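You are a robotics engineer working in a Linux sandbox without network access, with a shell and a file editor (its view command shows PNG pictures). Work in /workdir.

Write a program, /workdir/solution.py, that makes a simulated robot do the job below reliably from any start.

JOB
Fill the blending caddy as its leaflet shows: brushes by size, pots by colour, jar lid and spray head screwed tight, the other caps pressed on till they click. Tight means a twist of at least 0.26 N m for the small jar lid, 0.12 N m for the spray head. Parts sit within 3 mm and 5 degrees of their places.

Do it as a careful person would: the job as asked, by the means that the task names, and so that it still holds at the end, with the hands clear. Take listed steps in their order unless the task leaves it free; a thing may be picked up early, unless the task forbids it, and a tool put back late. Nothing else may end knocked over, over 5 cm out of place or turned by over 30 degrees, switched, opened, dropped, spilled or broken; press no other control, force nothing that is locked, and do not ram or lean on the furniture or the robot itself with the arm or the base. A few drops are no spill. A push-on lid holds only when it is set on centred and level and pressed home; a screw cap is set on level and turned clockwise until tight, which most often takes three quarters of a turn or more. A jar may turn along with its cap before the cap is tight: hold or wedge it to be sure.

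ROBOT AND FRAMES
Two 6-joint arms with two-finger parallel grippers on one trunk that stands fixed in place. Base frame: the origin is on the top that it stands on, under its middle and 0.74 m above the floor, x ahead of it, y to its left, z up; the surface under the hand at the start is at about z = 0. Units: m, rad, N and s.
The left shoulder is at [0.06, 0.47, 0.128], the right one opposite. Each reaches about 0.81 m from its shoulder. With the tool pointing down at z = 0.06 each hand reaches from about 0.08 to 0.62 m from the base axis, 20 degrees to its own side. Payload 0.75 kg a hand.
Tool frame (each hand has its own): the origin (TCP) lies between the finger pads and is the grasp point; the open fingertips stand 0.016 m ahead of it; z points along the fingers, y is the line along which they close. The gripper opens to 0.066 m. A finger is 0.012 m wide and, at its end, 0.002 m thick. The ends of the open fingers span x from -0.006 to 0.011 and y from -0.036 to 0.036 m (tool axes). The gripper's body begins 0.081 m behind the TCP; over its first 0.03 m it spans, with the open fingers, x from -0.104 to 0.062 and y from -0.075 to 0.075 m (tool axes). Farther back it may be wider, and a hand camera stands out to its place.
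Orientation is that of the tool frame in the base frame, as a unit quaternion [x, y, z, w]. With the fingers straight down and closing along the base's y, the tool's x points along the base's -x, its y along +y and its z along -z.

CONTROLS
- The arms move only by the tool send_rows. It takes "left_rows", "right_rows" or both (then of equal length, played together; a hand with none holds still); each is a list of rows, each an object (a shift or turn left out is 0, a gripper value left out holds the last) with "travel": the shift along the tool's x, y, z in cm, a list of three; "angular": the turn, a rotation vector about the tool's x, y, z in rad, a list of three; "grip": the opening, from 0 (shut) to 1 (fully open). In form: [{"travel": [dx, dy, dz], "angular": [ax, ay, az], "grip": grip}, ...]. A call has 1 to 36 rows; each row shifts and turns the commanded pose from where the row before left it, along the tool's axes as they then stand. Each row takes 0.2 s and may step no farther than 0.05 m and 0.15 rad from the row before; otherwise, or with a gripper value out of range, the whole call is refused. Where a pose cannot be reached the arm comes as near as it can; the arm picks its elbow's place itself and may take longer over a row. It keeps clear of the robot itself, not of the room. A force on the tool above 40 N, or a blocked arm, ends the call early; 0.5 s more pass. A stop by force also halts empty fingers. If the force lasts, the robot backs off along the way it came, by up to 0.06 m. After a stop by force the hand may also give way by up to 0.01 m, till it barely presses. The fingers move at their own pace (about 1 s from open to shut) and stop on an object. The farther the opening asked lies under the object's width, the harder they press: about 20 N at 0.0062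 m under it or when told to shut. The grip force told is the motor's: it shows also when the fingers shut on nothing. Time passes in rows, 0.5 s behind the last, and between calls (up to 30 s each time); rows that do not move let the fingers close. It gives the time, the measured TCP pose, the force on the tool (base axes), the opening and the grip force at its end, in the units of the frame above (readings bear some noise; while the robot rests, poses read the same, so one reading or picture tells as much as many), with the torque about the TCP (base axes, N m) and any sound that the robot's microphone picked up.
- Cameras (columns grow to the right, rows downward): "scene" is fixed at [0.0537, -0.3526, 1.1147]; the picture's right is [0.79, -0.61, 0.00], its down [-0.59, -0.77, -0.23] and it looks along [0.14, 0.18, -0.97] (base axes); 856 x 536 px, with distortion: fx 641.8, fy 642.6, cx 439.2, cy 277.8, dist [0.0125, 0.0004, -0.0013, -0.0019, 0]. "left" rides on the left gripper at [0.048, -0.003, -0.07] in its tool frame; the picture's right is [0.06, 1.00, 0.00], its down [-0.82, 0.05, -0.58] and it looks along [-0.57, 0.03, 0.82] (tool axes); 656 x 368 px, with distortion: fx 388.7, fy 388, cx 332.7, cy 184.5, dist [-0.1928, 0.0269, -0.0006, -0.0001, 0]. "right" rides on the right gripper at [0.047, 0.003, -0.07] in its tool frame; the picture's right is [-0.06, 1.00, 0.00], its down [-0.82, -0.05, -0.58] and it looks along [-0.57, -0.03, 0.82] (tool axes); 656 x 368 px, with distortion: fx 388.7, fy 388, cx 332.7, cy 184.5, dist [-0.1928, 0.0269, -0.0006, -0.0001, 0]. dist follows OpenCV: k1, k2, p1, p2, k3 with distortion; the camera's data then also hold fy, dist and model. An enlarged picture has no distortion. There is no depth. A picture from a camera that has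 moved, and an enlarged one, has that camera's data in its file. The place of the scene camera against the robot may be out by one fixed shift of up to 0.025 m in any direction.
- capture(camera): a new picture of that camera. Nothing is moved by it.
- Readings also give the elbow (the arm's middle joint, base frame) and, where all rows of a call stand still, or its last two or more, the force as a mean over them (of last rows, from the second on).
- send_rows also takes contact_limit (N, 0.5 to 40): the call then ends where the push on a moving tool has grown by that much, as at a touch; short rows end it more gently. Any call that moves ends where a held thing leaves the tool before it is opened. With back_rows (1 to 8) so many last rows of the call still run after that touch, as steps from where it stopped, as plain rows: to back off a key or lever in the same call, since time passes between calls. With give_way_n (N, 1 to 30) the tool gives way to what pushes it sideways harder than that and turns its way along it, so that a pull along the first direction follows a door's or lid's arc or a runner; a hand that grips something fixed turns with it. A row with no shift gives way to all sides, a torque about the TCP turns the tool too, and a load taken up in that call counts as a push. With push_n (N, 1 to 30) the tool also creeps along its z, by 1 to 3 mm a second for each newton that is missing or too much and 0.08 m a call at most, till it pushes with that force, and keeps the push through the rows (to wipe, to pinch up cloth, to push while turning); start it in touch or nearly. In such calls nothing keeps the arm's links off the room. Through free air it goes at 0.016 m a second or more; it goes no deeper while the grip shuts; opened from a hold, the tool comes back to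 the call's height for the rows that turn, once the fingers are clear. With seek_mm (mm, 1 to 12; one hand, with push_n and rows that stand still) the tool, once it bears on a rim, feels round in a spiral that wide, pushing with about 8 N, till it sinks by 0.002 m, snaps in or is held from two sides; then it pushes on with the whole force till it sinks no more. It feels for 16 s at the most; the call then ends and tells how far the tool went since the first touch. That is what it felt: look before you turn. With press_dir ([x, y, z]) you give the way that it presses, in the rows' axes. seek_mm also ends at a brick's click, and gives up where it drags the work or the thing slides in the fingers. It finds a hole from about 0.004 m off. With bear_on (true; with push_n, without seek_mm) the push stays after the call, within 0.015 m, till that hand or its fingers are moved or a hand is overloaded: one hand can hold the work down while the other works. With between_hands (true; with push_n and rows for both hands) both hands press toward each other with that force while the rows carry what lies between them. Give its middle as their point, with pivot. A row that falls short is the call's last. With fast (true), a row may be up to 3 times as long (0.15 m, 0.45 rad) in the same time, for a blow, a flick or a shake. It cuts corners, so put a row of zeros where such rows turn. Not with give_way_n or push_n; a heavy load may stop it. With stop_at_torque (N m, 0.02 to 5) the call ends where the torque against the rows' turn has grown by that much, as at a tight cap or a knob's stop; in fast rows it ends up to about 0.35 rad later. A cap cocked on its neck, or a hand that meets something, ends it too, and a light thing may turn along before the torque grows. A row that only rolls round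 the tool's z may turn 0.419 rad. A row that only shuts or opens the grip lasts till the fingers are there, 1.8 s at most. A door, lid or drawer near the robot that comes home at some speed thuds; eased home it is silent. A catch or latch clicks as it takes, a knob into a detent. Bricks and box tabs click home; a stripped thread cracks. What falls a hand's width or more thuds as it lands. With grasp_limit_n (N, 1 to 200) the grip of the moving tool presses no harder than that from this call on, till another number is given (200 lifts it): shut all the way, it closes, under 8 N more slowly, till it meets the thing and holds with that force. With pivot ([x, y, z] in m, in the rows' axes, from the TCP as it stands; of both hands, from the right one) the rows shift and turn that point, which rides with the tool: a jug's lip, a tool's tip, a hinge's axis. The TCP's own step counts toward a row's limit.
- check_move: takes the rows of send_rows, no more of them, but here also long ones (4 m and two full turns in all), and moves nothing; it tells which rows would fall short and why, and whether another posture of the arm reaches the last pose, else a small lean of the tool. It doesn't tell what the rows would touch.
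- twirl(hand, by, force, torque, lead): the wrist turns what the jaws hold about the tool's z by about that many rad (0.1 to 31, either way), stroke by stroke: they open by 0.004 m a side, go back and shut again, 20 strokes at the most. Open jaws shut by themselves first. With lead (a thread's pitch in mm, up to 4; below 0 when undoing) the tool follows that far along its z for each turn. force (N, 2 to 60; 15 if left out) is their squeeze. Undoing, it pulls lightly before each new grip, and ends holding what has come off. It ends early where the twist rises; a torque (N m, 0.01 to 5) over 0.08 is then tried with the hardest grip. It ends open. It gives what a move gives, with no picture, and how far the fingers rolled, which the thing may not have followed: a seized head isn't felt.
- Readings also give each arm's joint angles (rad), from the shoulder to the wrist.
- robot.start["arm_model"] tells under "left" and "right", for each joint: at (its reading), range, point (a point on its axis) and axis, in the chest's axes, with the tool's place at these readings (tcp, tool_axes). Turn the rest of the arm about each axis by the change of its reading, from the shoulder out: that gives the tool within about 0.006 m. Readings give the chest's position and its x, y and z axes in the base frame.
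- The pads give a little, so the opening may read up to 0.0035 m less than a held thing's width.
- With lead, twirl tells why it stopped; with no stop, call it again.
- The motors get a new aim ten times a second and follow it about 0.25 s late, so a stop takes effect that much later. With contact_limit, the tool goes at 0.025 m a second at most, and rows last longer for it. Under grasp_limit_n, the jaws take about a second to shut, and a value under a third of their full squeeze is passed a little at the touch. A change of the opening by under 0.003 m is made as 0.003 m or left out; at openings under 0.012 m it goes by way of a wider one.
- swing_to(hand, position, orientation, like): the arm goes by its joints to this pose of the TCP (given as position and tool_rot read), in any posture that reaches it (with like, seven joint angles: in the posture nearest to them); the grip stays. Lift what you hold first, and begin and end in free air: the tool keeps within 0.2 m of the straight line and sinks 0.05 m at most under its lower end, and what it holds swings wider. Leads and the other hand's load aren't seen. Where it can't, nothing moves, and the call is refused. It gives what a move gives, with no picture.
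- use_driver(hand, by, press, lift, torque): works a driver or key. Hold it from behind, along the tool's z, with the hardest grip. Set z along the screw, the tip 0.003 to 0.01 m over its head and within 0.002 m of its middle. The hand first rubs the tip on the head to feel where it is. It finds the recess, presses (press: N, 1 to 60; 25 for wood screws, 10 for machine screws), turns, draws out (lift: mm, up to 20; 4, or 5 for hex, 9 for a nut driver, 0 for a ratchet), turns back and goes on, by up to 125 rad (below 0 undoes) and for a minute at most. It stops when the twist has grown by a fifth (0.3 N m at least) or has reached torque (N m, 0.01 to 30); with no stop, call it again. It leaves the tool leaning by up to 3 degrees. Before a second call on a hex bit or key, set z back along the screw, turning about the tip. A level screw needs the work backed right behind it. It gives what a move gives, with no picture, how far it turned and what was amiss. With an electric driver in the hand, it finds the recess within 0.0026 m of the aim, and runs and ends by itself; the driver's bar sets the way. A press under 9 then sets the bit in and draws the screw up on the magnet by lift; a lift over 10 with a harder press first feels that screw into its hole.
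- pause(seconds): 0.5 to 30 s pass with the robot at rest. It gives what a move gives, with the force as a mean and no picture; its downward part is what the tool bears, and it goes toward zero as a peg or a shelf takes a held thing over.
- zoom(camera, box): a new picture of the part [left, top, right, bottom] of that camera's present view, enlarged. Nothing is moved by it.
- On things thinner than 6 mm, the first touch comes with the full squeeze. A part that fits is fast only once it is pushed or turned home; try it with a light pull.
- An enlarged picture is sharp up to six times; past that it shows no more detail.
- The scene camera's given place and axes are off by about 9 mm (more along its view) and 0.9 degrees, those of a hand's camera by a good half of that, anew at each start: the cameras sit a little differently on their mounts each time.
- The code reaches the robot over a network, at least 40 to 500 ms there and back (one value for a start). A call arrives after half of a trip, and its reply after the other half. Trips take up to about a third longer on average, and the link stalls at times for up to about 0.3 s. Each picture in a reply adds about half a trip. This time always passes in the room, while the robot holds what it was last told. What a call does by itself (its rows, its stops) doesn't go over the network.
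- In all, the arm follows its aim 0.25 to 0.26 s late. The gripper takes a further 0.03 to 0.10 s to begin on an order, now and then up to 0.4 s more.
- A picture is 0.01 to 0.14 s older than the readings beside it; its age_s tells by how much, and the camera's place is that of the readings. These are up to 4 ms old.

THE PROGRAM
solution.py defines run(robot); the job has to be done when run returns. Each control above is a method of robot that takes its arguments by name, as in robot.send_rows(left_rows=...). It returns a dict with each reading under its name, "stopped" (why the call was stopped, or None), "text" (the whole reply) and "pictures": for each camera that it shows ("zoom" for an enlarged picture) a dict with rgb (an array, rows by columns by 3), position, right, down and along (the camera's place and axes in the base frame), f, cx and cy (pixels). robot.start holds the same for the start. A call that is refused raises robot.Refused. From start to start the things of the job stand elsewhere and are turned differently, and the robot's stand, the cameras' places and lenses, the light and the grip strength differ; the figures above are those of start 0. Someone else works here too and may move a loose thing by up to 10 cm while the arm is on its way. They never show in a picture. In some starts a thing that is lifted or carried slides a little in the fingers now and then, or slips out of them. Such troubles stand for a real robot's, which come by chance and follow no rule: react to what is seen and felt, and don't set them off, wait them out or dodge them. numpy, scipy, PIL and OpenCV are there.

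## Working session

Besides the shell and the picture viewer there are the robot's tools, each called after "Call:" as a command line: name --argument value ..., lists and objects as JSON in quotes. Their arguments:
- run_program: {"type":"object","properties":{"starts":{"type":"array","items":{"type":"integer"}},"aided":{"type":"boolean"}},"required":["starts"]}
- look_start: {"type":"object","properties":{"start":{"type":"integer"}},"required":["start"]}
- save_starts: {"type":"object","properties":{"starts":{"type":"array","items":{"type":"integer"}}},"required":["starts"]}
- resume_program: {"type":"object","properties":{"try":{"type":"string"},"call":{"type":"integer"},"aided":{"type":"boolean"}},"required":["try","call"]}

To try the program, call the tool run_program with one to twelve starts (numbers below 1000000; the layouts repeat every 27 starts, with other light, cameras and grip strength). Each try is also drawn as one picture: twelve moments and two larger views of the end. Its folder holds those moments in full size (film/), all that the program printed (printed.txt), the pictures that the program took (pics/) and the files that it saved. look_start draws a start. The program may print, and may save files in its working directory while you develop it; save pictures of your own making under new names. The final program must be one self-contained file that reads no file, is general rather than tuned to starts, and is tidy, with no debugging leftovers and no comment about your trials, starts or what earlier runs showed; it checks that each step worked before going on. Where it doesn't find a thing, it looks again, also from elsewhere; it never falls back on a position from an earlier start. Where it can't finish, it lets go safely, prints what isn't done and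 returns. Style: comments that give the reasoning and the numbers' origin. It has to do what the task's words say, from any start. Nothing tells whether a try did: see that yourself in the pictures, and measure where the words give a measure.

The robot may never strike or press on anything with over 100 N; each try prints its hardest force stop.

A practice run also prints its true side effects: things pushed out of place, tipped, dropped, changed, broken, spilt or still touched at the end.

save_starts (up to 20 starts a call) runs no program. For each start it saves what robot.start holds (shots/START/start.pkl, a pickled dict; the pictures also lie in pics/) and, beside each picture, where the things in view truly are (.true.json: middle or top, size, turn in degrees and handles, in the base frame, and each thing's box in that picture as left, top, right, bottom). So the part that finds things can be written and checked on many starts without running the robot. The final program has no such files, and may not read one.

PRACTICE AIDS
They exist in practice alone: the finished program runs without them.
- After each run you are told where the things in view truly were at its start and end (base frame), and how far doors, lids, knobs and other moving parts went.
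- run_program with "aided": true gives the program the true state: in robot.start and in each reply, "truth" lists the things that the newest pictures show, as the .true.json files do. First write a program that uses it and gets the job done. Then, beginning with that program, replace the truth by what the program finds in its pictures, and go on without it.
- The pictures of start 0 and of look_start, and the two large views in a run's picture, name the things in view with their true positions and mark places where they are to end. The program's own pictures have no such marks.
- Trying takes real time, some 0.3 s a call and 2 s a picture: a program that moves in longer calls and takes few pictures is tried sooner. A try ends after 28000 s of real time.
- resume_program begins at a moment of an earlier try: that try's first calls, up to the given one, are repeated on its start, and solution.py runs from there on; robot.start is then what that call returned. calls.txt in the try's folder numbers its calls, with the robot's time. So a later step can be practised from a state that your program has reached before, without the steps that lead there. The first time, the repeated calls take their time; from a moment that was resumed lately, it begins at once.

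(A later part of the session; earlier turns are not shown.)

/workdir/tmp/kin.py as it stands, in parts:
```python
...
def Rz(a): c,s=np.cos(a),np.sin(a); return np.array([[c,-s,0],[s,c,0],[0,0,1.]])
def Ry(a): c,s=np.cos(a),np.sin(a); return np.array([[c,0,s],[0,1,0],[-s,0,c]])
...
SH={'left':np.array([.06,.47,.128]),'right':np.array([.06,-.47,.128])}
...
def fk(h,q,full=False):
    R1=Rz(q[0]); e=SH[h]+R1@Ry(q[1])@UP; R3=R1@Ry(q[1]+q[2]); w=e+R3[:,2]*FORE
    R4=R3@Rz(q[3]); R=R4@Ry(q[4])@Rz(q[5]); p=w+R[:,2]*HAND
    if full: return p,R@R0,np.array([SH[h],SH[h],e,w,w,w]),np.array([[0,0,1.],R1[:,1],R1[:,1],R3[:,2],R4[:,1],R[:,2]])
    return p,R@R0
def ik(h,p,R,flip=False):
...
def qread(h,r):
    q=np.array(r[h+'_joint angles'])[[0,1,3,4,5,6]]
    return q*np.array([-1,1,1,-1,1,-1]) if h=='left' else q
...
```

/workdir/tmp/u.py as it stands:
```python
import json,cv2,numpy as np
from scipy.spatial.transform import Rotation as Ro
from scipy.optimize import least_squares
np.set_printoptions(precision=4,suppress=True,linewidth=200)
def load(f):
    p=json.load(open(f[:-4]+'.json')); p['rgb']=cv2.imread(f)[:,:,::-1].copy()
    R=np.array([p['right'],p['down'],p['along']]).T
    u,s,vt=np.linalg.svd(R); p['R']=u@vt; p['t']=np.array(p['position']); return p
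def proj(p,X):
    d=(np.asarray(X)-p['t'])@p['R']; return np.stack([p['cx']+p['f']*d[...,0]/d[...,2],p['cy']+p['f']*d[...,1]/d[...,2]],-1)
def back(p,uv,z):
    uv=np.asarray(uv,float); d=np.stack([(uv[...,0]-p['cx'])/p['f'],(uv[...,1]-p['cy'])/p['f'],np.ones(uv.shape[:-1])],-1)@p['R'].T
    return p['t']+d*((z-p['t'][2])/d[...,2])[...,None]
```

View /workdir/tmp/a.png

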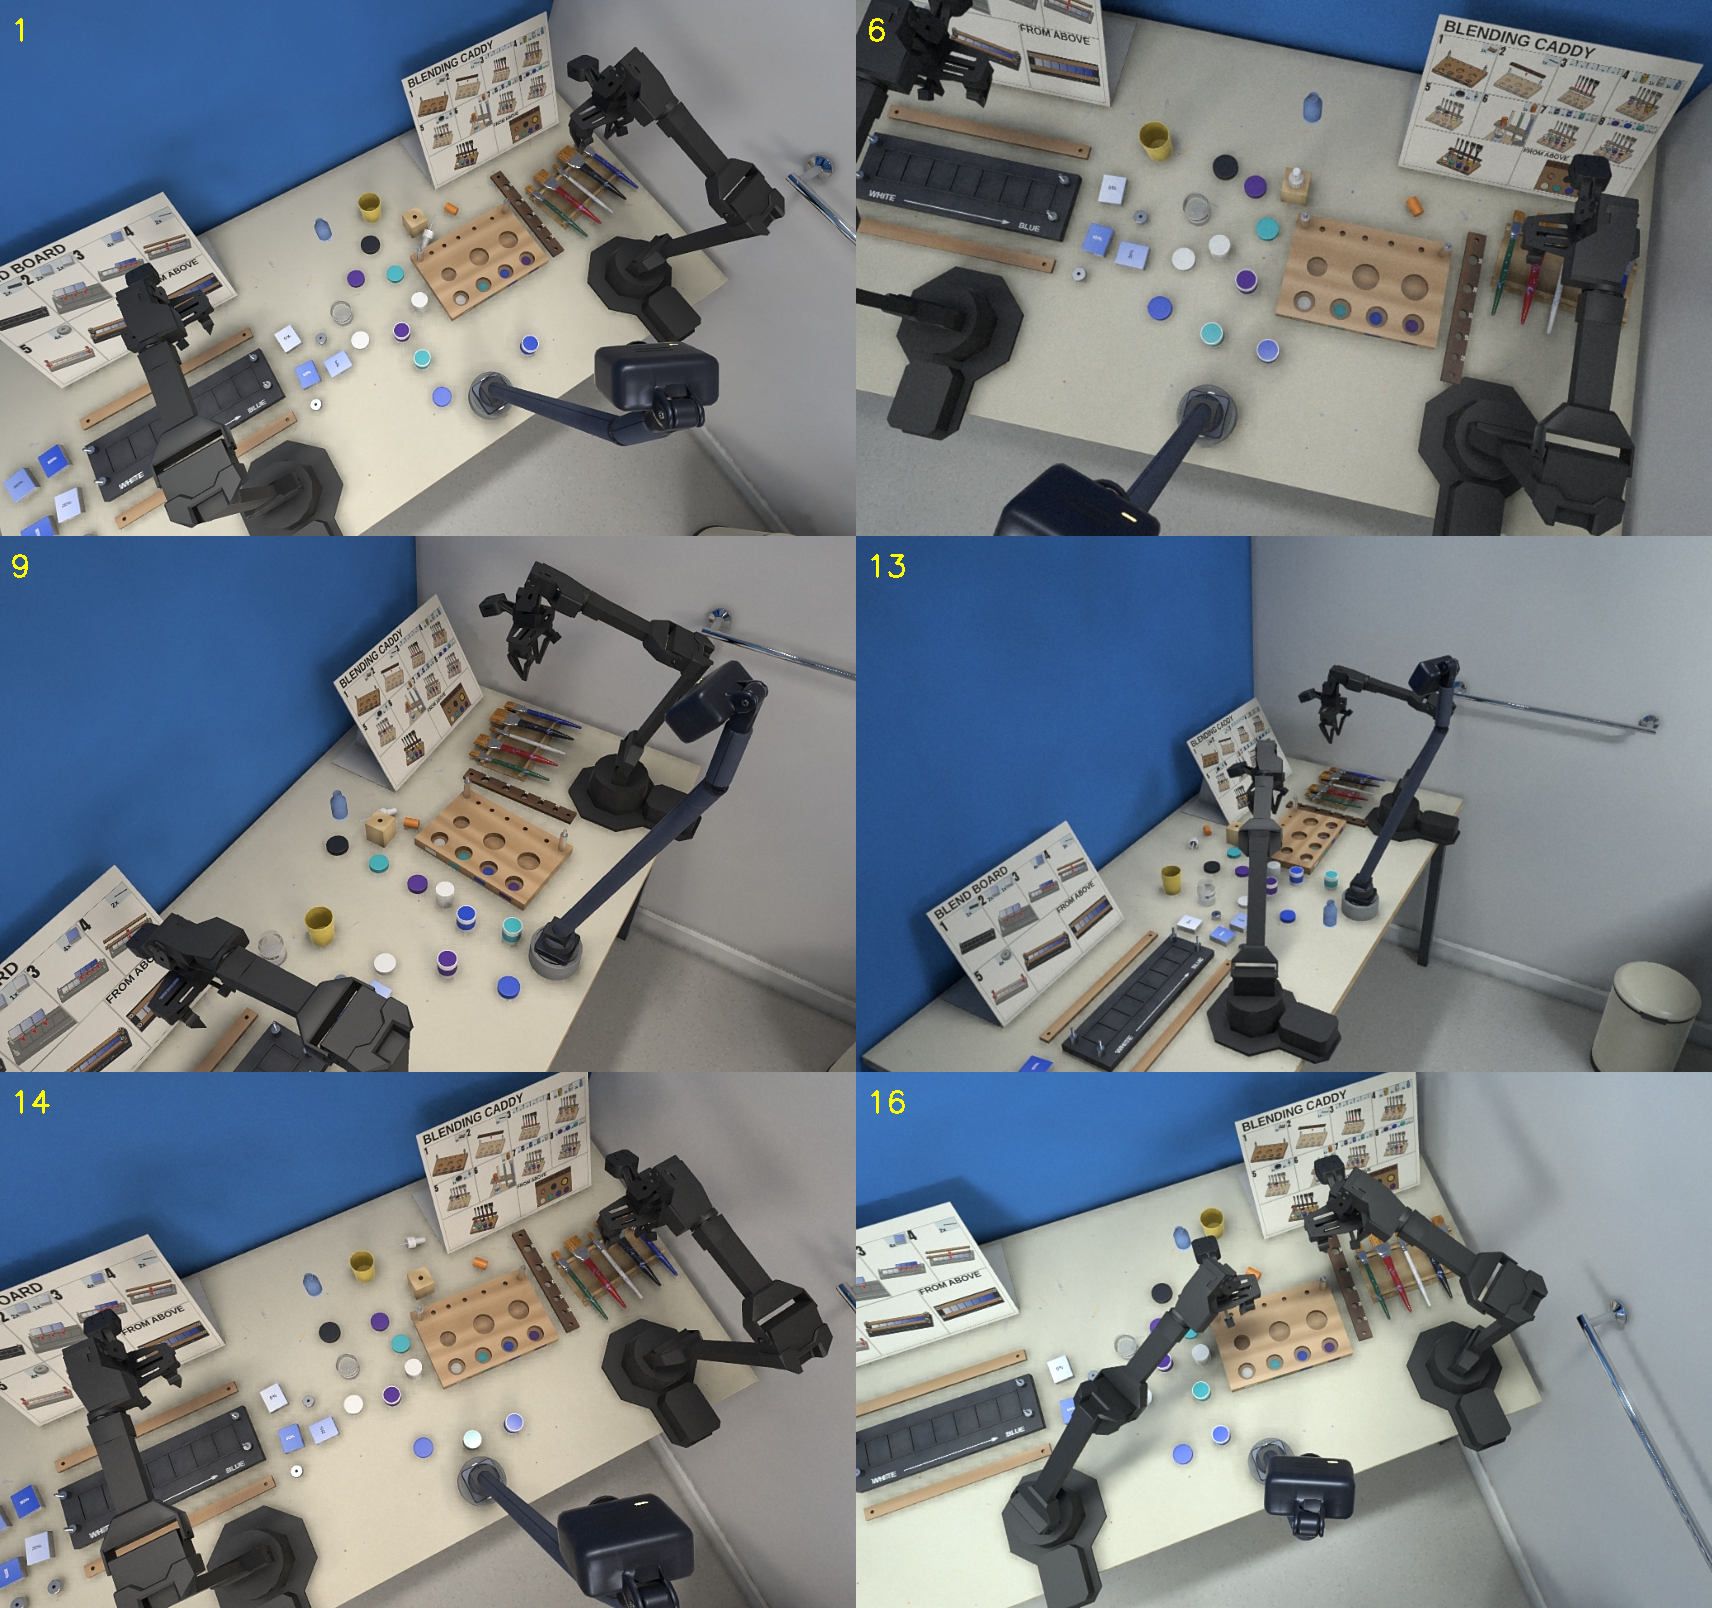

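```bash
cd /workdir; python3 - <<'E'
import sys; sys.path.insert(0,'tmp')
from u import *
sh={1:0,9:0,13:-.05,14:0,16:.05,6:-.05}
off={1:(0,0),6:(856,0),9:(0,536),13:(856,536),14:(0,1072),16:(856,1072)}
def tri(name,obs,shift=True):
    A=np.zeros((3,3));b=np.zeros(3);rays=[]
    for s,uv in obs.items():
        p=load(f'shots/{s}/pics/000_scene.png'); uv=np.array(uv)-off[s]
        d=p['R']@np.array([(uv[0]-p['cx'])/p['f'],(uv[1]-p['cy'])/p['f'],1]); d/=np.linalg.norm(d); o=p['t']-np.array([0,sh[s]*shift,0])
        M=np.eye(3)-np.outer(d,d); A+=M; b+=M@o; rays.append((M,o))
    X=np.linalg.solve(A,b); print(name,X,[round(np.linalg.norm(M@(X-o))*1000) for M,o in rays])
tri('rail end',{1:(790,176),9:(704,631),16:(1581,1317),14:(841,1288)})
tri('rail mount',{1:(818,166),9:(721,618),16:(1619,1313),13:(1461,688)})
tri('leaflet TL',{1:(402,80),9:(333,683),14:(416,1138),16:(1233,1119),6:(1439,15),13:(1185,738)})
tri('leaflet TR',{1:(547,12),9:(439,595),6:(1703,66),13:(1255,698)})
tri('leaflet BL',{1:(435,187),9:(395,789),14:(449,1251),16:(1254,1237),6:(1398,166)})
tri('leaflet BR',{1:(560,124),9:(483,702),14:(590,1183),16:(1414,1189)})
tri('leaflet foot L',{9:(332,761),1:(404,148),13:(1186,808)})
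tri('table corner near',{1:(727,283),9:(700,766),14:(757,1379),16:(1541,1403),13:(1463,798)})
tri('table corner far',{9:(416,668),1:(545,84)})
tri('L leaflet TR',{1:(163,193),9:(115,866),14:(146,1235),16:(985,1203),13:(1066,821)})
tri('L leaflet BR',{1:(236,296),14:(207,1332),16:(1018,1310),13:(1126,914),6:(1110,105)})
tri('mast foot',{1:(491,396),9:(556,963),14:(482,1482),13:(1360,905),6:(1207,415)},False)
tri('mast head',{1:(657,372),9:(707,700),14:(625,1552),13:(1430,673),16:(1309,1483)},False)
tri('mast knee',{1:(618,432),9:(718,792),13:(1443,728)},False)
E
```

```text
rail end [ 0.0069 -0.606   0.3664] [12, 6, 7, 1]
rail mount [-0.0087 -0.6718  0.3631] [16, 7, 7, 4]
leaflet TL [ 0.6906 -0.1908  0.2359] [19, 40, 16, 17, 14, 34]
leaflet TR [ 0.6857 -0.6124  0.2306] [23, 46, 16, 25]
leaflet BL [ 0.5132 -0.1758  0.0263] [24, 23, 7, 3, 21]
leaflet BR [ 0.5107 -0.5805  0.0017] [21, 27, 23, 13]
leaflet foot L [ 0.6928 -0.1648  0.0052] [35, 16, 33]
table corner near [-0.0755 -0.6381 -0.0066] [15, 11, 8, 11, 3]
table corner far [ 0.6815 -0.6119  0.0022] [24, 24]
L leaflet TR [0.6978 0.3764 0.2341] [25, 12, 21, 44, 19]
L leaflet BR [0.5509 0.3943 0.0079] [25, 40, 12, 5, 19]
mast foot [ 0.0107  0.0113 -0.011 ] [8, 16, 6, 8, 9]
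mast head [-0.111  -0.0054  0.6664] [5, 4, 7, 4, 7]
mast knee [-0.1536  0.0164  0.5529] [8, 7, 3]
```

```bash
cd /workdir
cat > tmp/cal1.py <<'E'
import sys,pickle; sys.path.insert(0,'tmp')
from u import *; from kin import *; from mont import mont
from scipy.ndimage import map_coordinates
def dproj(p,d):
    x=d[...,0]/d[...,2];y=d[...,1]/d[...,2]
    if 'dist' in p:
        k1,k2,p1,p2,_=p['dist']; r2=np.minimum(x*x+y*y,2.2); g=1+k1*r2+k2*r2*r2
        x,y=x*g+2*p1*x*y+p2*(r2+2*x*x),y*g+p1*(r2+2*y*y)+2*p2*x*y
    return np.stack([p['cx']+p['f']*x,p['cy']+p.get('fy',p['f'])*y],-1)
G0=np.array([-99,-33,33,99,-64.4,20.5, -90,0,90,3.7,19.3,25.3,25.3, -96,-57.5,-15.5,33.3,90,76,5.5, 24, 145,-96.7,96.7, 10,12.4],float)
def model(g):
    g=g/1000;H=g[20];P=[];N=[]
    def circ(u,v,r,n,z):
        a=np.arange(n)*2*np.pi/n; c=np.c_[np.cos(a),np.sin(a),0*a]; P.append(np.array([u,v,z])+r*c);N.append(c)
    for i in range(4): circ(g[i],g[4],g[5],28,H)
    for i in range(3): circ(g[6+i],g[9],g[10+i],32,H)
    for i in range(5): circ(g[13+i],g[18],g[19],12,H)
    n0=sum(map(len,P))
    for i in range(4): circ(g[i],g[4],g[25],16,g[24])
    for s in np.linspace(-.95,.95,24):
        P.append([[s*g[21],g[22],H],[s*g[21],g[23],H]]);N.append([[0,-1,0],[0,1,0]])
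    for s in np.linspace(-.95,.7,16):
        P.append([[-g[21],s*.096,H],[g[21],s*.096,H]]);N.append([[-1,0,0],[1,0,0]])
    P=np.vstack(P);N=np.vstack(N); pol=np.zeros(len(P));pol[:n0]=1
    return P,N,pol
def pose(R,t,x): return R@Ro.from_rotvec(x[:3]).as_matrix(), t+R@x[3:6]
def pn(p,R,t,P,N):
    uv=dproj(p,(P-t)@R); T=np.cross([0,0,1.],N); d=dproj(p,(P+1e-4*T-t)@R)-uv; d/=np.linalg.norm(d,axis=1)[:,None]
    n=np.c_[-d[:,1],d[:,0]]; n*=np.sign(np.sum(n*(dproj(p,(P+1e-4*N-t)@R)-uv),1))[:,None]; return uv,n
def fit(p,R,t,g):
    P,N,pol=model(g)
    im=np.log(p['rgb'].astype(np.float32)+8); lum=im.mean(2)
    raw=p['rgb'].astype(np.float32).mean(2); 
    fm=np.zeros(lum.shape,np.uint8)
    cv2.fillPoly(fm,[np.array([(0,140),(200,70),(225,80),(228,140),(165,368),(0,368)]),np.array([(656,130),(480,62),(450,70),(448,130),(550,368),(656,368)])],1)
    b=cv2.GaussianBlur(lum,(0,0),2.5); gx=cv2.Sobel(b,cv2.CV_32F,1,0)/8;gy=cv2.Sobel(b,cv2.CV_32F,0,1)/8; gx[fm>0]=0;gy[fm>0]=0
    best=(-1,0)
    for rz in (-.05,0,.05):
      for a in np.arange(-.14,.141,.01):
        for c in np.arange(-.14,.141,.01):
            R2=R@Ro.from_rotvec([a,c,rz]).as_matrix(); 
            if a==-.14 and c==-.14: _,n=pn(p,R@Rz(rz),t,P[pol>0],N[pol>0])
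            uv=dproj(p,(P[pol>0]-t)@R2); i=np.rint(uv).astype(int); ok=(i[:,0]>=0)&(i[:,0]<656)&(i[:,1]>=0)&(i[:,1]<368); i=i[ok]
            s=np.clip(gx[i[:,1],i[:,0]]*n[ok,0]+gy[i[:,1],i[:,0]]*n[ok,1],-.03,.03).sum()
            if s>best[0]: best=(s,R2)
    R=best[1]; im=cv2.GaussianBlur(im,(0,0),0.7)
    for rad in (10,7,5,3,2,2):
        uv,n=pn(p,R,t,P,N); s=np.arange(-rad-1,rad+1.01,.5); Q=uv[:,None]+s[None,:,None]*n[:,None]
        ok=(uv[:,0]>4)&(uv[:,0]<651)&(uv[:,1]>4)&(uv[:,1]<363); i=np.clip(np.rint(uv).astype(int),0,[655,367]); ok&=fm[i[:,1],i[:,0]]==0
        pr=cv2.remap(np.exp(im),Q[...,0].astype(np.float32),Q[...,1].astype(np.float32),cv2.INTER_LINEAR)
        d=(pr[:,2:]-pr[:,:-2])/pr.mean((1,2))[:,None,None]; sc=np.where(pol[:,None]>0,d.mean(2),np.sqrt((d*d).mean(2)))
        k=sc[:,1:-1].argmax(1)+1; r=np.arange(len(k)); a,b0,c=sc[r,k-1],sc[r,k],sc[r,k+1]; ok&=(b0>0.025)&(b0>=a)&(b0>=c)
        if rad>3: ok&=pol>0
        off=s[k+1]+.5*np.clip(.5*(a-c)/(a-2*b0+c-1e-9),-1,1); tg=uv+off[:,None]*n
        if ok.sum()<30: return None
        f=lambda x: np.sum((dproj(p,(P[ok]-pose(R,t,x)[1])@pose(R,t,x)[0])-tg[ok])*n[ok],1)
        so=least_squares(f,np.zeros(6),loss='cauchy',f_scale=max(.35,rad/6),x_scale=.01); R,t=pose(R,t,so.x)
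    e=so.fun; return dict(R=R,t=t,ok=ok,tg=tg,n=n,inl=(abs(e)<.6).mean(),cnt=int((abs(e)<.6).sum()),rms=np.median(abs(e)),cov=np.linalg.inv(so.jac.T@so.jac)*.3**2)
def prep(p):
    R=np.array([p['right'],p['down'],p['along']]).T; u,s,vt=np.linalg.svd(R); return u@vt,np.array(p['position'])
if __name__=='__main__':
  for s in (2,25):
    tr,log=pickle.load(open(f'runs/008_start{s}/cal.pkl','rb')); Rc=Rz(np.radians(tr['yaw'])); tc=np.array(tr['centre'])*[1,1,0]
    out=[]
    for i,l in enumerate(log):
        p=l['pic'];R,t=prep(p); r=fit(p,Rc.T@R,Rc.T@(t-tc),G0); l['fit']=r
        if r and i%8==0: print(i,r['cnt'],'%.2f %.2f'%(r['inl'],r['rms']),(Rc@r['t']+tc-t)*1000,np.degrees(Ro.from_matrix(Rc@r['R']@R.T).as_rotvec()))
    good=[l for l in log if l['fit'] and l['fit']['inl']>.65 and l['fit']['cnt']>100]; print(len(good))
    # joint geometry refinement (outline half length fixed)
    from scipy.sparse import lil_matrix
    fr=[i for i in range(len(G0)) if i not in (20,21,7,9)]
    def F(x):
        g=G0.copy(); g[fr]+=x[:len(fr)]*1000; P,_,_=model(g); o=[]
        for k,l in enumerate(good):
            r=l['fit'];R,t=pose(r['R'],r['t'],x[len(fr)+6*k:][:6]); o.append(np.sum((dproj(l['pic'],(P[r['ok']]-t)@R)-r['tg'][r['ok']])*r['n'][r['ok']],1))
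        return np.concatenate(o)
    n=len(fr)+6*len(good); m=sum(l['fit']['ok'].sum() for l in good); S=lil_matrix((m,n),dtype=int); S[:,:len(fr)]=1; a=0
    for k,l in enumerate(good): b=a+l['fit']['ok'].sum(); S[a:b,len(fr)+6*k:len(fr)+6*k+6]=1; a=b
    so=least_squares(F,np.zeros(n),jac_sparsity=S,loss='cauchy',f_scale=.35,x_scale='jac',max_nfev=25)
    g=G0.copy(); g[fr]+=so.x[:len(fr)]*1000; print(g.round(2).tolist(),np.median(abs(so.fun)))
    pickle.dump((tr,log),open(f'tmp/cal{s}.pkl','wb'))
E
time python3 tmp/cal1.py
```

```text
0 136 0.48 0.64 [10.9694 -4.1314 -3.5925] [-0.3267  0.9846 -1.5633]
8 168 0.54 0.54 [ 7.7806  2.7566 -2.0687] [-0.7704 -0.7249 -1.6645]
16 131 0.49 0.61 [ 7.3513  0.72   -7.3871] [-2.7209  1.6355 -0.8132]
24 165 0.58 0.49 [10.2162 -6.0885 -7.3368] [-1.2285 -0.3877 -1.3176]
32 198 0.49 0.61 [11.0203 -8.8724 -2.8083] [-0.5128  1.764  -1.1706]
40 164 0.54 0.56 [ 5.5096  2.9216 -2.0812] [-1.6234  0.8576 -0.9605]
48 154 0.51 0.60 [ 1.8276  3.7498 -7.4543] [-0.6752  1.7894 -0.372 ]
56 109 0.49 0.63 [13.9949 -2.7417 -4.7265] [-2.1291  2.2639 -1.476 ]
64 134 0.54 0.53 [ 6.0818  2.5842 -6.8155] [-0.752  -0.2476 -1.5939]
72 242 0.68 0.39 [ 0.0826  4.4612 10.4122] [1.8591 1.2082 1.3458]
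80 200 0.63 0.44 [ 5.4866 12.6844  0.3348] [0.478  1.813  1.8081]
88 153 0.56 0.51 [ 6.2214 -0.3571 10.3965] [2.483  1.4255 0.7247]
96 119 0.48 0.63 [ 9.3479 -1.8836  4.9021] [2.1618 2.1612 1.1446]
11
[-98.81, -32.65, 33.47, 99.57, -64.51, 19.78, -90.07, 0.0, 89.95, 3.7, 18.71, 24.71, 24.66, -95.26, -57.35, -15.44, 33.54, 89.41, 75.65, 5.43, 24.0, 145.0, -96.74, 97.59, 10.31, 11.9] 0.13616903481643977
0 114 0.56 0.52 [ -3.8102   2.5259 -10.0451] [0.6109 2.0041 0.3507]
8 217 0.56 0.50 [ 8.1887  9.5657 -1.3516] [0.6819 1.1673 0.5465]
16 209 0.59 0.44 [ 0.6932 10.363   0.5174] [0.6397 0.8406 0.4506]
24 112 0.55 0.47 [-4.748   2.9773 -3.2369] [ 0.6201  0.8961 -0.207 ]
32 180 0.54 0.54 [7.179  8.5261 0.1516] [0.7516 1.0477 0.2344]
40 156 0.49 0.61 [-0.7746 -5.8724 -3.4995] [0.9683 0.4146 0.0963]
48 181 0.54 0.52 [3.4533 9.7611 2.0009] [1.0495 0.5042 0.2814]
56 188 0.54 0.50 [ 3.5024 10.4519 -1.2425] [0.9014 0.9417 0.285 ]
64 147 0.51 0.59 [ 2.5308  6.0964 -9.6741] [-0.1455  1.7788 -0.0907]
72 187 0.56 0.47 [-3.4211 -6.8517  7.6719] [ 2.3841 -5.753  -4.3075]
80 190 0.59 0.48 [ -5.1387 -10.0895  -7.9496] [ 3.8397 -6.2785 -1.1904]
88 227 0.73 0.41 [ 3.5913 -6.9787  3.7112] [ 5.3869 -4.739  -3.5319]
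96 206 0.60 0.48 [-0.2372 -7.5903  0.7715] [ 2.9456 -4.9902 -2.4909]
10
[-98.77, -32.58, 33.5, 99.66, -64.57, 19.8, -90.05, 0.0, 90.06, 3.7, 18.76, 24.73, 24.72, -95.31, -57.4, -15.44, 33.53, 89.48, 75.67, 5.53, 24.0, 145.0, -96.66, 97.61, 10.25, 11.9] 0.12330864929530877/workdir/tmp/cal1.py:51: RuntimeWarning: invalid value encountered in divide
  d=(pr[:,2:]-pr[:,:-2])/pr.mean((1,2))[:,None,None]; sc=np.where(pol[:,None]>0,d.mean(2),np.sqrt((d*d).mean(2)))

real	0m43.982s
user	0m43.390s
sys	0m0.720s
```

```bash
cd /workdir; sed -i 's/^G0=.*/G0=np.array([-99.2,-33.05,33.05,99.2,-64.55,19.8, -90.5,-0.45,89.55,3.7,18.75,24.75,24.75, -95.7,-57.8,-15.9,33.1,89.0,75.65,5.5, 24, 145,-96.7,97.6, 10.3,11.9],float)/' tmp/cal1.py; python3 tmp/cal1.py 2>&1 | grep -v Warn | awk 'NR%14>=0' | cut -c1-250 | grep -E '^\[|^[0-9]+$|^(0|72) '
cat > tmp/cal2.py <<'E'
import sys,pickle; sys.path.insert(0,'tmp')
from u import *; from kin import *; from cal1 import prep
M_={'up':(0.79,np.array([.02,0,.2])),'fore':(0.74,np.array([0,0,.16])),'wr':(.115,np.array([0,0,.04])),'gr':(.6,np.array([-.012,0,.11]))}
def gtorque(h,q):
    p,R,O,A=fk(h,q,True); R1=Rz(q[0]); R3=R1@Ry(q[1]+q[2])
    cs=[(M_['up'][0],SH[h]+R1@Ry(q[1])@M_['up'][1],2),(M_['fore'][0],O[2]+R3@M_['fore'][1],4),(M_['wr'][0],O[4]+R@M_['wr'][1],5),(M_['gr'][0],O[4]+R@M_['gr'][1],6)]
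    t=np.zeros(6)
    for m,c,n in cs:
        for j in range(n): t[j]+=A[j]@np.cross(c-O[j],[0,0,-9.81*m])
    return t
def data(s,h):
    tr,log=pickle.load(open(f'tmp/cal{s}.pkl','rb')); Rc=Rz(np.radians(tr['yaw'])); tc=np.array(tr['centre'])*[1,1,0]; D=[]
    for i,l in enumerate(log):
        f=l['fit']
        if l['h']!=h or not f or f['inl']<.7 or f['cnt']<100: continue
        r=l['r']; q=qread(h,r); q2=ik(h,np.array(r[h+'_position']),Ro.from_quat(r[h+'_tool_rot']).as_matrix(),q[4]<0)
        if q2 is not None and abs(q2-q).max()<.01: q[:3]=q2[:3]
        if np.linalg.norm(np.array(r[h+'_position'])-l['cmd'][0])>.026 or (h=='right' and q[1]<-.35): continue
        R,t=prep(l['pic']); D.append(dict(i=i,q=q,R=R,t=t,Rt=Rc@f['R'],tt=Rc@f['t']+tc,W=np.linalg.cholesky(np.linalg.inv(f['cov']+np.diag([3e-4]*3+[1e-4]*3)**2)).T,tau=gtorque(h,q),dq=q-qread(h,log[i-1]['r']),F=r[h+'_ft_force'],cmd=l['cmd']))
    return D
def resid(h,D,x,feat,white=True):
    o=[]
    for d in D:
        dq=feat(d,x[12:]); p0,R0_=fk(h,d['q']); p1,R1=fk(h,d['q']+dq); dR=R1@R0_.T
        R=dR@d['R']; t=p1+dR@(d['t']-p0); t=t+R@x[3:6]; R=R@Ro.from_rotvec(x[:3]).as_matrix()
        B=Ro.from_rotvec(x[6:9]).as_matrix(); R=B@R; t=SH[h]+B@(t-SH[h])+x[9:12]
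        e=np.r_[Ro.from_matrix(d['Rt'].T@R).as_rotvec(),d['Rt'].T@(t-d['tt'])]
        o.append(d['W']@e if white else np.r_[np.degrees(d['Rt']@e[:3]),d['Rt']@e[3:]*1000])
    return np.array(o)
models={'off':(6,lambda d,y:y[:6]),
 'off+tau':(12,lambda d,y:y[:6]+y[6:12]*d['tau']),
 'off+tau+sgn':(18,lambda d,y:y[:6]+y[6:12]*d['tau']+y[12:18]*np.tanh(d['tau']/.03)),
 'off+tau+dir':(18,lambda d,y:y[:6]+y[6:12]*d['tau']+y[12:18]*np.sign(d['dq'])),
 'off+tau+gain':(18,lambda d,y:y[:6]+y[6:12]*d['tau']+y[12:18]*d['q']),
 'all':(30,lambda d,y:y[:6]+y[6:12]*d['tau']+y[12:18]*np.tanh(d['tau']/.03)+y[18:24]*np.sign(d['dq'])+y[24:30]*d['q']),
}
if __name__=='__main__':
  for s in (2,25):
    for h in ('right','left'):
        D=data(s,h); print('==',s,h,len(D))
        for name,(n,feat) in models.items():
            pr=np.r_[[.02]*3,[.01]*3,[.002]*3,[.002]*3,[.05]*n]
            so=least_squares(lambda x:np.r_[resid(h,D,x,feat).ravel(),x/pr],np.zeros(12+n),x_scale=.01,loss='soft_l1',f_scale=2,max_nfev=12)
            e=resid(h,D,so.x,feat,False); print(name,'chi',np.median(abs(resid(h,D,so.x,feat))).round(2),(1.48*np.median(abs(e),0)).round(2))
            if name in('off+tau','all'): print('   cam',np.degrees(so.x[:3]).round(2),(so.x[3:6]*1e3).round(1),'base',np.degrees(so.x[6:9]).round(2),(so.x[9:12]*1e3).round(1),'\n  ',np.degrees(so.x[12:]).reshape(-1,6).round(2).tolist())
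E
time python3 tmp/cal2.py
```

```text
0 272 0.95 0.21 [ 9.1684 -6.0334 -6.3883] [-0.0907  0.4723 -1.3085]
72 338 0.93 0.11 [-1.2161  4.6196  9.5372] [1.7649 1.078  1.4543]
100
[-99.3, -33.24, 32.85, 98.91, -64.45, 19.65, -90.39, -0.45, 89.7, 3.7, 18.63, 24.66, 24.65, -95.48, -57.51, -15.54, 33.48, 89.51, 75.7, 5.32, 24.0, 145.0, -96.58, 97.71, 10.36, 11.91] 0.14847264458897455
0 207 0.96 0.18 [-5.246   4.2375 -9.5433] [0.4411 1.7303 0.4876]
72 325 0.96 0.13 [-4.5927 -7.4745  6.9943] [ 2.469  -5.9564 -4.1779]
100
[-99.25, -33.22, 32.86, 98.92, -64.45, 19.66, -90.35, -0.45, 89.72, 3.7, 18.67, 24.66, 24.67, -95.49, -57.52, -15.52, 33.46, 89.48, 75.71, 5.34, 24.0, 145.0, -96.55, 97.7, 10.32, 11.91] 0.1592262815423957
== 2 right 60
off chi 1.34 [0.29 0.22 0.05 0.92 1.38 0.86]
off+tau chi 1.27 [0.29 0.22 0.06 0.78 1.47 0.85]
   cam [ 0.02 -0.94  0.33] [-0.6  1.3  4.1] base [-0.03 -0.22 -0.  ] [ 6.5  1.2 -1.9] 
   [[0.06, -0.11, 0.05, -0.15, 1.19, 0.57], [0.0, 0.03, 0.06, -0.11, -0.14, -0.12]]
off+tau+sgn chi 1.88 [0.27 0.24 0.08 0.9  1.41 0.91]
off+tau+dir chi 1.89 [0.3  0.2  0.14 0.66 1.52 0.76]
off+tau+gain chi 1.81 [0.31 0.16 0.09 0.81 1.57 0.82]
all chi 1.93 [0.28 0.24 0.1  1.21 1.36 0.69]
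   cam [ 0.01 -0.76  0.06] [-1.7  1.3  4.3] base [-0.02 -0.07 -0.04] [3.9 2.3 0.3] 
   [[-0.04, 0.02, -0.0, -0.2, 0.37, 0.48], [-0.0, 0.03, 0.06, -0.05, 0.02, -0.0], [0.0, 0.02, -0.0, 0.04, 0.07, -0.02], [-0.0, -0.01, -0.02, 0.0, -0.03, 0.0], [-0.22, -0.01, 0.07, 0.09, 0.39, -0.01]]
== 2 left 30
off chi 1.55 [0.11 0.12 0.11 0.62 0.35 0.77]
off+tau chi 2.18 [0.08 0.13 0.14 1.58 0.55 0.37]
   cam [-0.23  1.   -0.37] [-7.6  0.5 -6.6] base [-0.04  0.33  0.15] [ 2.2 -1.5  3. ] 
   [[0.16, 0.1, -0.03, 0.06, 1.28, -0.89], [0.0, 0.02, 0.03, 0.17, 0.27, -0.02]]
off+tau+sgn chi 2.12 [0.08 0.1  0.1  1.02 0.24 0.38]
off+tau+dir chi 1.84 [0.07 0.12 0.14 1.04 0.37 0.33]
off+tau+gain chi 5.56 [0.52 0.35 0.26 2.56 1.87 1.46]
all chi 3.85 [0.22 0.3  0.19 1.63 1.1  0.77]
   cam [-0.12  0.8  -0.34] [-5.1  0.5 -6.4] base [-0.05  0.18  0.23] [-1.7 -1.8  4. ] 
   [[0.24, 0.03, -0.0, -0.0, 0.48, -0.76], [0.0, 0.04, 0.05, 0.06, 0.11, -0.0], [-0.0, 0.03, -0.0, 0.08, 0.2, -0.05], [-0.0, -0.02, -0.02, 0.04, -0.09, 0.02], [-0.21, -0.03, 0.0, -0.08, 0.29, -0.07]]
== 25 right 52
off chi 1.31 [0.24 0.25 0.05 1.11 1.13 0.9 ]
off+tau chi 1.84 [0.29 0.21 0.06 0.85 1.26 0.77]
   cam [ 0.03  0.23 -0.35] [-1.2  6.9  6.4] base [-0.13  0.28 -0.2 ] [-0.3  0.  -1.5] 
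   [[-0.24, -0.31, -0.13, 1.08, 0.06, -0.42], [0.0, 0.02, -0.01, -0.0, 0.01, -0.01]]
off+tau+sgn chi 1.37 [0.25 0.22 0.06 0.71 1.24 0.81]
off+tau+dir chi 1.4 [0.23 0.18 0.07 0.86 1.07 0.71]
off+tau+gain chi 1.62 [0.24 0.23 0.08 0.73 1.22 0.82]
all chi 1.44 [0.22 0.2  0.06 0.96 1.16 0.64]
   cam [-0.01  0.3  -0.36] [-1.4  7.2  6.1] base [-0.27  0.34 -0.16] [-0.7  0.1 -1.8] 
   [[-0.35, -0.25, -0.21, 1.18, -0.1, -0.48], [0.0, 0.04, -0.02, -0.18, -0.06, -0.01], [0.0, -0.25, -0.21, 0.01, -0.02, -0.02], [-0.01, 0.01, 0.02, -0.02, -0.0, 0.01], [0.0, 0.01, 0.16, 0.18, 0.13, 0.01]]
== 25 left 30
off chi 3.57 [0.05 0.4  0.16 1.81 0.7  1.14]
off+tau chi 2.14 [0.18 0.29 0.13 1.68 0.53 1.46]
   cam [-0.15 -0.84  0.54] [-0.5  0.9 -6.8] base [ 0.46 -0.54 -0.92] [ 1.2 -5.6 -0.1] 
   [[-0.98, 0.22, 0.01, 6.27, -0.5, 0.93], [0.0, 0.01, 0.1, 0.09, -0.15, 0.01]]
off+tau+sgn chi 5.52 [0.19 0.74 0.28 3.44 1.23 2.06]
off+tau+dir chi 4.12 [0.13 0.71 0.25 2.73 0.78 2.44]
off+tau+gain chi 7.64 [ 0.16  2.5   0.38 13.1   1.31  3.62]
all chi 8.5 [0.64 0.58 0.55 2.67 1.27 4.19]
   cam [ 0.1  -0.45  0.98] [-0.9  0.7 -3.8] base [ 0.76 -1.66 -0.43] [ 2.4 -2.7  2.6] 
   [[-0.45, -0.0, 0.01, 4.49, -0.11, 1.06], [0.0, 0.08, 0.05, 0.04, 0.05, 0.01], [-0.0, -0.0, 0.01, -0.14, -0.34, 0.23], [-0.07, -0.1, 0.13, -0.01, 0.24, -0.33], [0.45, 0.07, 0.03, -0.18, -0.17, 0.04]]
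real	0m36.313s
user	0m47.291s
sys	0m0.136s
```

```bash
cd /workdir; sed -i 's/^G0=.*/G0=np.array([-99.1,-33.05,33.05,99.1,-64.45,19.66, -90.2,-0.28,89.9,3.7,18.66,24.66,24.66, -95.3,-57.35,-15.35,33.65,89.65,75.7,5.34, 24, 145,-96.55,97.7, 10.3,11.9],float)/' tmp/cal1.py; sed -i 's/if i not in (20,21,7,9)/if i not in (20,0,3,9)/' tmp/cal1.py;  python3 tmp/cal1.py 2>&1 | grep -v Warn | cut -c1-250 | grep -E '^\[|^[0-9]+$|^(0|72) '
python3 - <<'E'
import sys; sys.path.insert(0,'tmp')
from cal2 import *
def gn(h,D,n,feat):
    pr=np.r_[[.02]*3,[.01]*3,[.002]*3,[.002]*3,[.05]*n]; x=np.zeros(12+n); w=np.ones(len(D))
    for it in range(5):
        r=resid(h,D,x,feat); J=np.stack([(resid(h,D,x+1e-5*np.eye(len(x))[k],feat)-r)/1e-5 for k in range(len(x))],-1)
        if it>1: c=np.linalg.norm(r,axis=1); w=1/np.sqrt(1+(c/np.median(c)/1.5)**2)
        A=np.vstack([(J*w[:,None,None]).reshape(-1,len(x)),np.diag(1/pr)]); x=x-np.linalg.lstsq(A,np.r_[(r*w[:,None]).ravel(),x/pr],rcond=None)[0]
    return x
for s in (2,25):
    for h in ('right','left'):
        D=data(s,h); print('==',s,h,len(D))
        for name,(n,feat) in models.items():
            x=gn(h,D,n,feat)
            e=resid(h,D,x,feat,False); print(name,'chi',np.median(abs(resid(h,D,x,feat))).round(2),(1.48*np.median(abs(e),0)).round(2))
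            if name in('off+tau','all'): print('   cam',np.degrees(x[:3]).round(2),(x[3:6]*1e3).round(1),'base',np.degrees(x[6:9]).round(2),(x[9:12]*1e3).round(1),'\n  ',np.degrees(x[12:]).reshape(-1,6).round(2).tolist())
E
```

```text
0 279 0.98 0.10 [ 9.058  -4.8388 -7.3655] [-0.2952  0.3489 -1.4631]
72 345 0.96 0.10 [-1.7512  4.3043  9.5832] [1.7671 0.9234 1.4566]
100
[-99.1, -33.06, 33.02, 99.1, -64.41, 19.64, -90.14, -0.07, 90.0, 3.7, 18.64, 24.67, 24.66, -95.18, -57.17, -15.16, 33.89, 89.95, 75.75, 5.33, 24.0, 145.18, -96.51, 97.79, 10.33, 11.9] 0.12220413536058006
0 212 0.99 0.14 [-5.3893  3.0516 -9.0202] [0.619  1.6111 0.3158]
72 329 0.97 0.15 [-4.9094 -7.3687  6.0362] [ 2.3517 -6.1453 -4.2325]
100
[-99.1, -33.07, 33.01, 99.1, -64.41, 19.65, -90.13, -0.08, 90.0, 3.7, 18.68, 24.68, 24.67, -95.19, -57.18, -15.14, 33.86, 89.91, 75.77, 5.36, 24.0, 145.18, -96.48, 97.8, 10.29, 11.9] 0.13635070407580244
== 2 right 60
off chi 0.92 [0.11 0.11 0.03 0.49 0.61 0.38]
off+tau chi 0.92 [0.1  0.09 0.03 0.44 0.53 0.35]
   cam [ 0.03 -1.19  0.71] [-0.2  1.1  4.7] base [ 0.07 -0.29  0.  ] [ 6.2  1.  -1.6] 
   [[0.02, 0.05, -0.01, -0.15, 1.16, 0.11], [0.0, 0.02, 0.08, -0.02, -0.08, -0.07]]
off+tau+sgn chi 0.9 [0.1  0.1  0.03 0.44 0.53 0.34]
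off+tau+dir chi 0.93 [0.1  0.09 0.03 0.46 0.54 0.35]
off+tau+gain chi 0.86 [0.1  0.08 0.03 0.41 0.54 0.31]
all chi 0.85 [0.1  0.09 0.03 0.41 0.54 0.32]
   cam [ 0.03 -1.01  0.44] [-0.5  1.1  5. ] base [ 0.02 -0.27 -0.  ] [ 6.1  0.7 -1.3] 
   [[-0.01, -0.22, -0.01, -0.14, 1.12, 0.44], [0.0, 0.14, -0.0, -0.25, -0.01, -0.15], [-0.0, -0.22, -0.01, 0.0, 0.01, 0.01], [-0.0, 0.0, 0.0, -0.0, -0.0, 0.0], [0.03, -0.57, 0.1, -0.1, 0.05, 0.0]]
== 2 left 30
off chi 0.62 [0.04 0.05 0.02 0.22 0.19 0.16]
off+tau chi 0.54 [0.03 0.05 0.02 0.24 0.19 0.2 ]
   cam [-0.27  0.48  0.22] [-6.3  0.9 -8.2] base [-0.1  -0.15  0.  ] [ 4.5 -0.2 -0.7] 
   [[0.03, 0.53, -0.14, 0.03, 1.5, -2.02], [0.0, -0.0, -0.05, 0.07, 0.06, 0.3]]
off+tau+sgn chi 0.53 [0.03 0.05 0.02 0.23 0.18 0.2 ]
off+tau+dir chi 0.53 [0.04 0.05 0.02 0.25 0.17 0.22]
off+tau+gain chi 0.58 [0.04 0.05 0.02 0.23 0.16 0.2 ]
all chi 0.53 [0.04 0.05 0.02 0.22 0.18 0.2 ]
   cam [-0.27  0.48  0.23] [-6.3  0.8 -8. ] base [-0.08 -0.15  0.  ] [ 4.6 -0.2 -0.8] 
   [[0.09, 0.25, -0.1, 0.02, 1.5, -2.04], [-0.0, -0.01, -0.04, 0.04, 0.03, 0.68], [0.0, 0.25, -0.1, -0.0, 0.01, -0.02], [-0.0, 0.0, 0.0, -0.01, -0.01, 0.0], [0.05, 0.05, 0.02, -0.01, 0.02, 0.0]]
== 25 right 52
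off chi 0.88 [0.11 0.11 0.03 0.5  0.65 0.44]
off+tau chi 0.86 [0.1  0.09 0.02 0.42 0.51 0.36]
   cam [ 0.01 -0.11  0.33] [-0.8  6.7  6.7] base [ 0.01  0.19 -0.  ] [ 0.3 -0.2 -1.8] 
   [[-0.39, -0.23, -0.33, 1.17, 0.07, -1.12], [-0.0, 0.02, 0.07, -0.08, -0.08, 0.14]]
off+tau+sgn chi 0.85 [0.09 0.09 0.03 0.44 0.51 0.36]
off+tau+dir chi 0.8 [0.09 0.09 0.03 0.47 0.52 0.37]
off+tau+gain chi 0.82 [0.09 0.09 0.03 0.44 0.54 0.36]
all chi 0.79 [0.09 0.09 0.02 0.46 0.53 0.34]
   cam [-0.   -0.07  0.27] [-0.9  6.7  6.8] base [-0.03  0.21 -0.  ] [ 0.2 -0.4 -1.5] 
   [[-0.38, -0.18, -0.18, 1.17, -0.1, -1.04], [0.0, 0.06, 0.03, -0.07, 0.04, -0.83], [-0.0, -0.18, -0.18, 0.0, -0.0, 0.03], [-0.0, 0.0, 0.0, -0.01, -0.0, -0.0], [-0.01, -0.18, 0.07, 0.06, 0.1, 0.0]]
== 25 left 30
off chi 1.1 [0.06 0.07 0.07 0.35 0.43 0.31]
off+tau chi 1.08 [0.06 0.08 0.07 0.36 0.4  0.3 ]
   cam [-0.16 -0.58  0.29] [-0.9  1.1 -6.6] base [ 0.55 -0.36 -0.  ] [ 0.9 -5.1 -0.7] 
   [[-1.9, 0.26, 0.02, 6.34, -0.46, 1.34], [-0.0, -0.0, 0.05, -0.13, -0.22, 0.08]]
off+tau+sgn chi 1.06 [0.06 0.07 0.06 0.36 0.39 0.29]
off+tau+dir chi 1.0 [0.06 0.08 0.07 0.34 0.39 0.27]
off+tau+gain chi 0.99 [0.07 0.07 0.06 0.35 0.36 0.29]
all chi 0.99 [0.07 0.08 0.05 0.33 0.3  0.25]
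   cam [-0.15 -0.43  0.09] [-1.1  1.2 -6.9] base [ 0.46 -0.39 -0.  ] [ 0.7 -5.1 -0.6] 
   [[-1.98, 0.25, -0.01, 6.34, -0.56, 1.59], [-0.0, -0.03, 0.07, 0.06, -0.13, -0.51], [-0.0, 0.25, -0.01, -0.01, -0.01, 0.02], [-0.01, -0.02, -0.02, -0.0, -0.02, -0.01], [-0.08, 0.12, -0.02, 0.03, 0.03, 0.01]]
```

```bash
cd /workdir
(cat tmp/kin.py; cat <<'E'
def run(robot):
    s=robot.start['pictures']['scene']
    def z(X,w):
        d=np.array(X)-s['position'];x=s['cx']+s['f']*(d@s['right'])/(d@s['along']);y=s['cy']+s['f']*(d@s['down'])/(d@s['along'])
        h=w*536/856
        robot.zoom(camera='scene',box=[int(x-w/2),int(y-h/2),int(x+w/2),int(y+h/2)])
    robot.swing_to(hand='left',position=[0.25,0.5,0.25],orientation=[0,1,0,0])
    p=np.array([.30,0.0,.16]); v=p-s['position']; v/=np.linalg.norm(v)
    zz=np.array([.45,1,0]); zz-=v*(zz@v); zz/=np.linalg.norm(zz)
    R=np.array([v,np.cross(zz,v),zz]).T
    for k,a in enumerate((0,np.pi/2,np.pi*.9)):
        R2=R@Rz(a); q=ik('right',p,R2); print(q)
        r=robot.swing_to(hand='right',position=p.tolist(),orientation=Ro.from_matrix(R2).as_quat().tolist()); print(r['right_position'],r['right_tool_rot'])
        z(p-zz*.09,260)
        if k==0:
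            robot.send_rows(right_rows=[{'grip':0}]); z(p-zz*.09,260); robot.capture(camera='right')
            r=robot.send_rows(right_rows=[{'grip':0.5}]); robot.capture(camera='right'); print(r['right_gripper_width'])
            robot.send_rows(right_rows=[{'grip':1}])
    z([.06,-.35,.25],400)
E
) > solution.py
```

```text
(no output)
```

Call:
run_program --starts '[10]'

```text
start 10: the program crashed; ended at 15 s after 14 calls; force stops 0; side effects: none; picture: runs/009_start10/film.png
truly, at the start (base frame, m): blending caddy middle [0.286, -0.222, 0.045], turned -87.0 degrees; white paint pot middle [0.27, -0.019, 0.022], turned -95.0 degrees; teal paint pot middle [0.175, -0.029, 0.022], turned -42.0 degrees; blue paint pot middle [0.105, -0.22, 0.022], turned -120.0 degrees; purple paint pot middle [0.253, 0.046, 0.022], turned -13.0 degrees; small mist bottle middle [0.409, 0.204, 0.037], turned 55.0 degrees; small retarder jar middle [0.424, 0.102, 0.031], turned -82.0 degrees; rinse cup middle [0.606, -0.098, 0.033], turned 143.0 degrees; brush bridge middle [0.345, -0.405, 0.005], turned 0.0 degrees; white blending brush middle [0.296, -0.563, 0.018], turned 87.0 degrees; green blending brush middle [0.303, -0.46, 0.019], turned 87.0 degrees; blue blending brush middle [0.293, -0.67, 0.02], turned 87.0 degrees; red blending brush middle [0.305, -0.514, 0.021], turned 87.0 degrees; black blending brush middle [0.301, -0.618, 0.021], turned 87.0 degrees; white pot lid middle [0.31, 0.121, 0.006], turned -60.0 degrees; teal pot lid middle [0.356, -0.026, 0.006], turned -101.0 degrees
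truly, at the end (base frame, m): blending caddy middle [0.286, -0.222, 0.045], turned -87.0 degrees; white paint pot middle [0.27, -0.019, 0.022], turned -95.0 degrees; teal paint pot middle [0.175, -0.029, 0.022], turned -42.0 degrees; blue paint pot middle [0.105, -0.22, 0.022], turned -120.0 degrees; purple paint pot middle [0.253, 0.046, 0.022], turned -13.0 degrees; small mist bottle middle [0.409, 0.204, 0.037], turned 55.0 degrees; small retarder jar middle [0.424, 0.102, 0.031], turned -82.0 degrees; rinse cup middle [0.606, -0.098, 0.033], turned 143.0 degrees; brush bridge middle [0.345, -0.405, 0.005], turned 0.0 degrees; white blending brush middle [0.296, -0.563, 0.018], turned 87.0 degrees; green blending brush middle [0.303, -0.46, 0.019], turned 87.0 degrees; blue blending brush middle [0.293, -0.67, 0.02], turned 87.0 degrees; red blending brush middle [0.305, -0.514, 0.021], turned 87.0 degrees; black blending brush middle [0.301, -0.618, 0.021], turned 87.0 degrees; white pot lid middle [0.31, 0.121, 0.006], turned -60.0 degrees; teal pot lid middle [0.356, -0.026, 0.006], turned -101.0 degrees
[1.05169159 0.35063981 2.18534698 2.9986173  1.05729346 2.90533212]
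[0.3019, -0.0007, 0.1549] [-0.463, 0.5, 0.304, 0.665]
0.0331
[ 1.05108808  0.3510075   2.18523052  2.99684224  1.0581819  -1.80616468]
[0.3013, -0.0014, 0.1524] [0.025, 0.682, 0.684, 0.258]
[ 1.05126646  0.35154887  2.1852283   2.99750144  1.05956983 -0.54993415]
[0.3003, -0.0011, 0.1518] [0.42, 0.539, 0.704, -0.194]
Traceback (most recent call last):
  File "solution.py", line 48, in run
    z([.06,-.35,.25],400)
    ~^^^^^^^^^^^^^^^^^^^^
  File "solution.py", line 35, in z
    robot.zoom(camera='scene',box=[int(x-w/2),int(y-h/2),int(x+w/2),int(y+h/2)])
    ~~~~~~~~~~^^^^^^^^^^^^^^^^^^^^^^^^^^^^^^^^^^^^^^^^^^^^^^^^^^^^^^^^^^^^^^^^^^
Refused: 882 is not a number from 0 to 856
```

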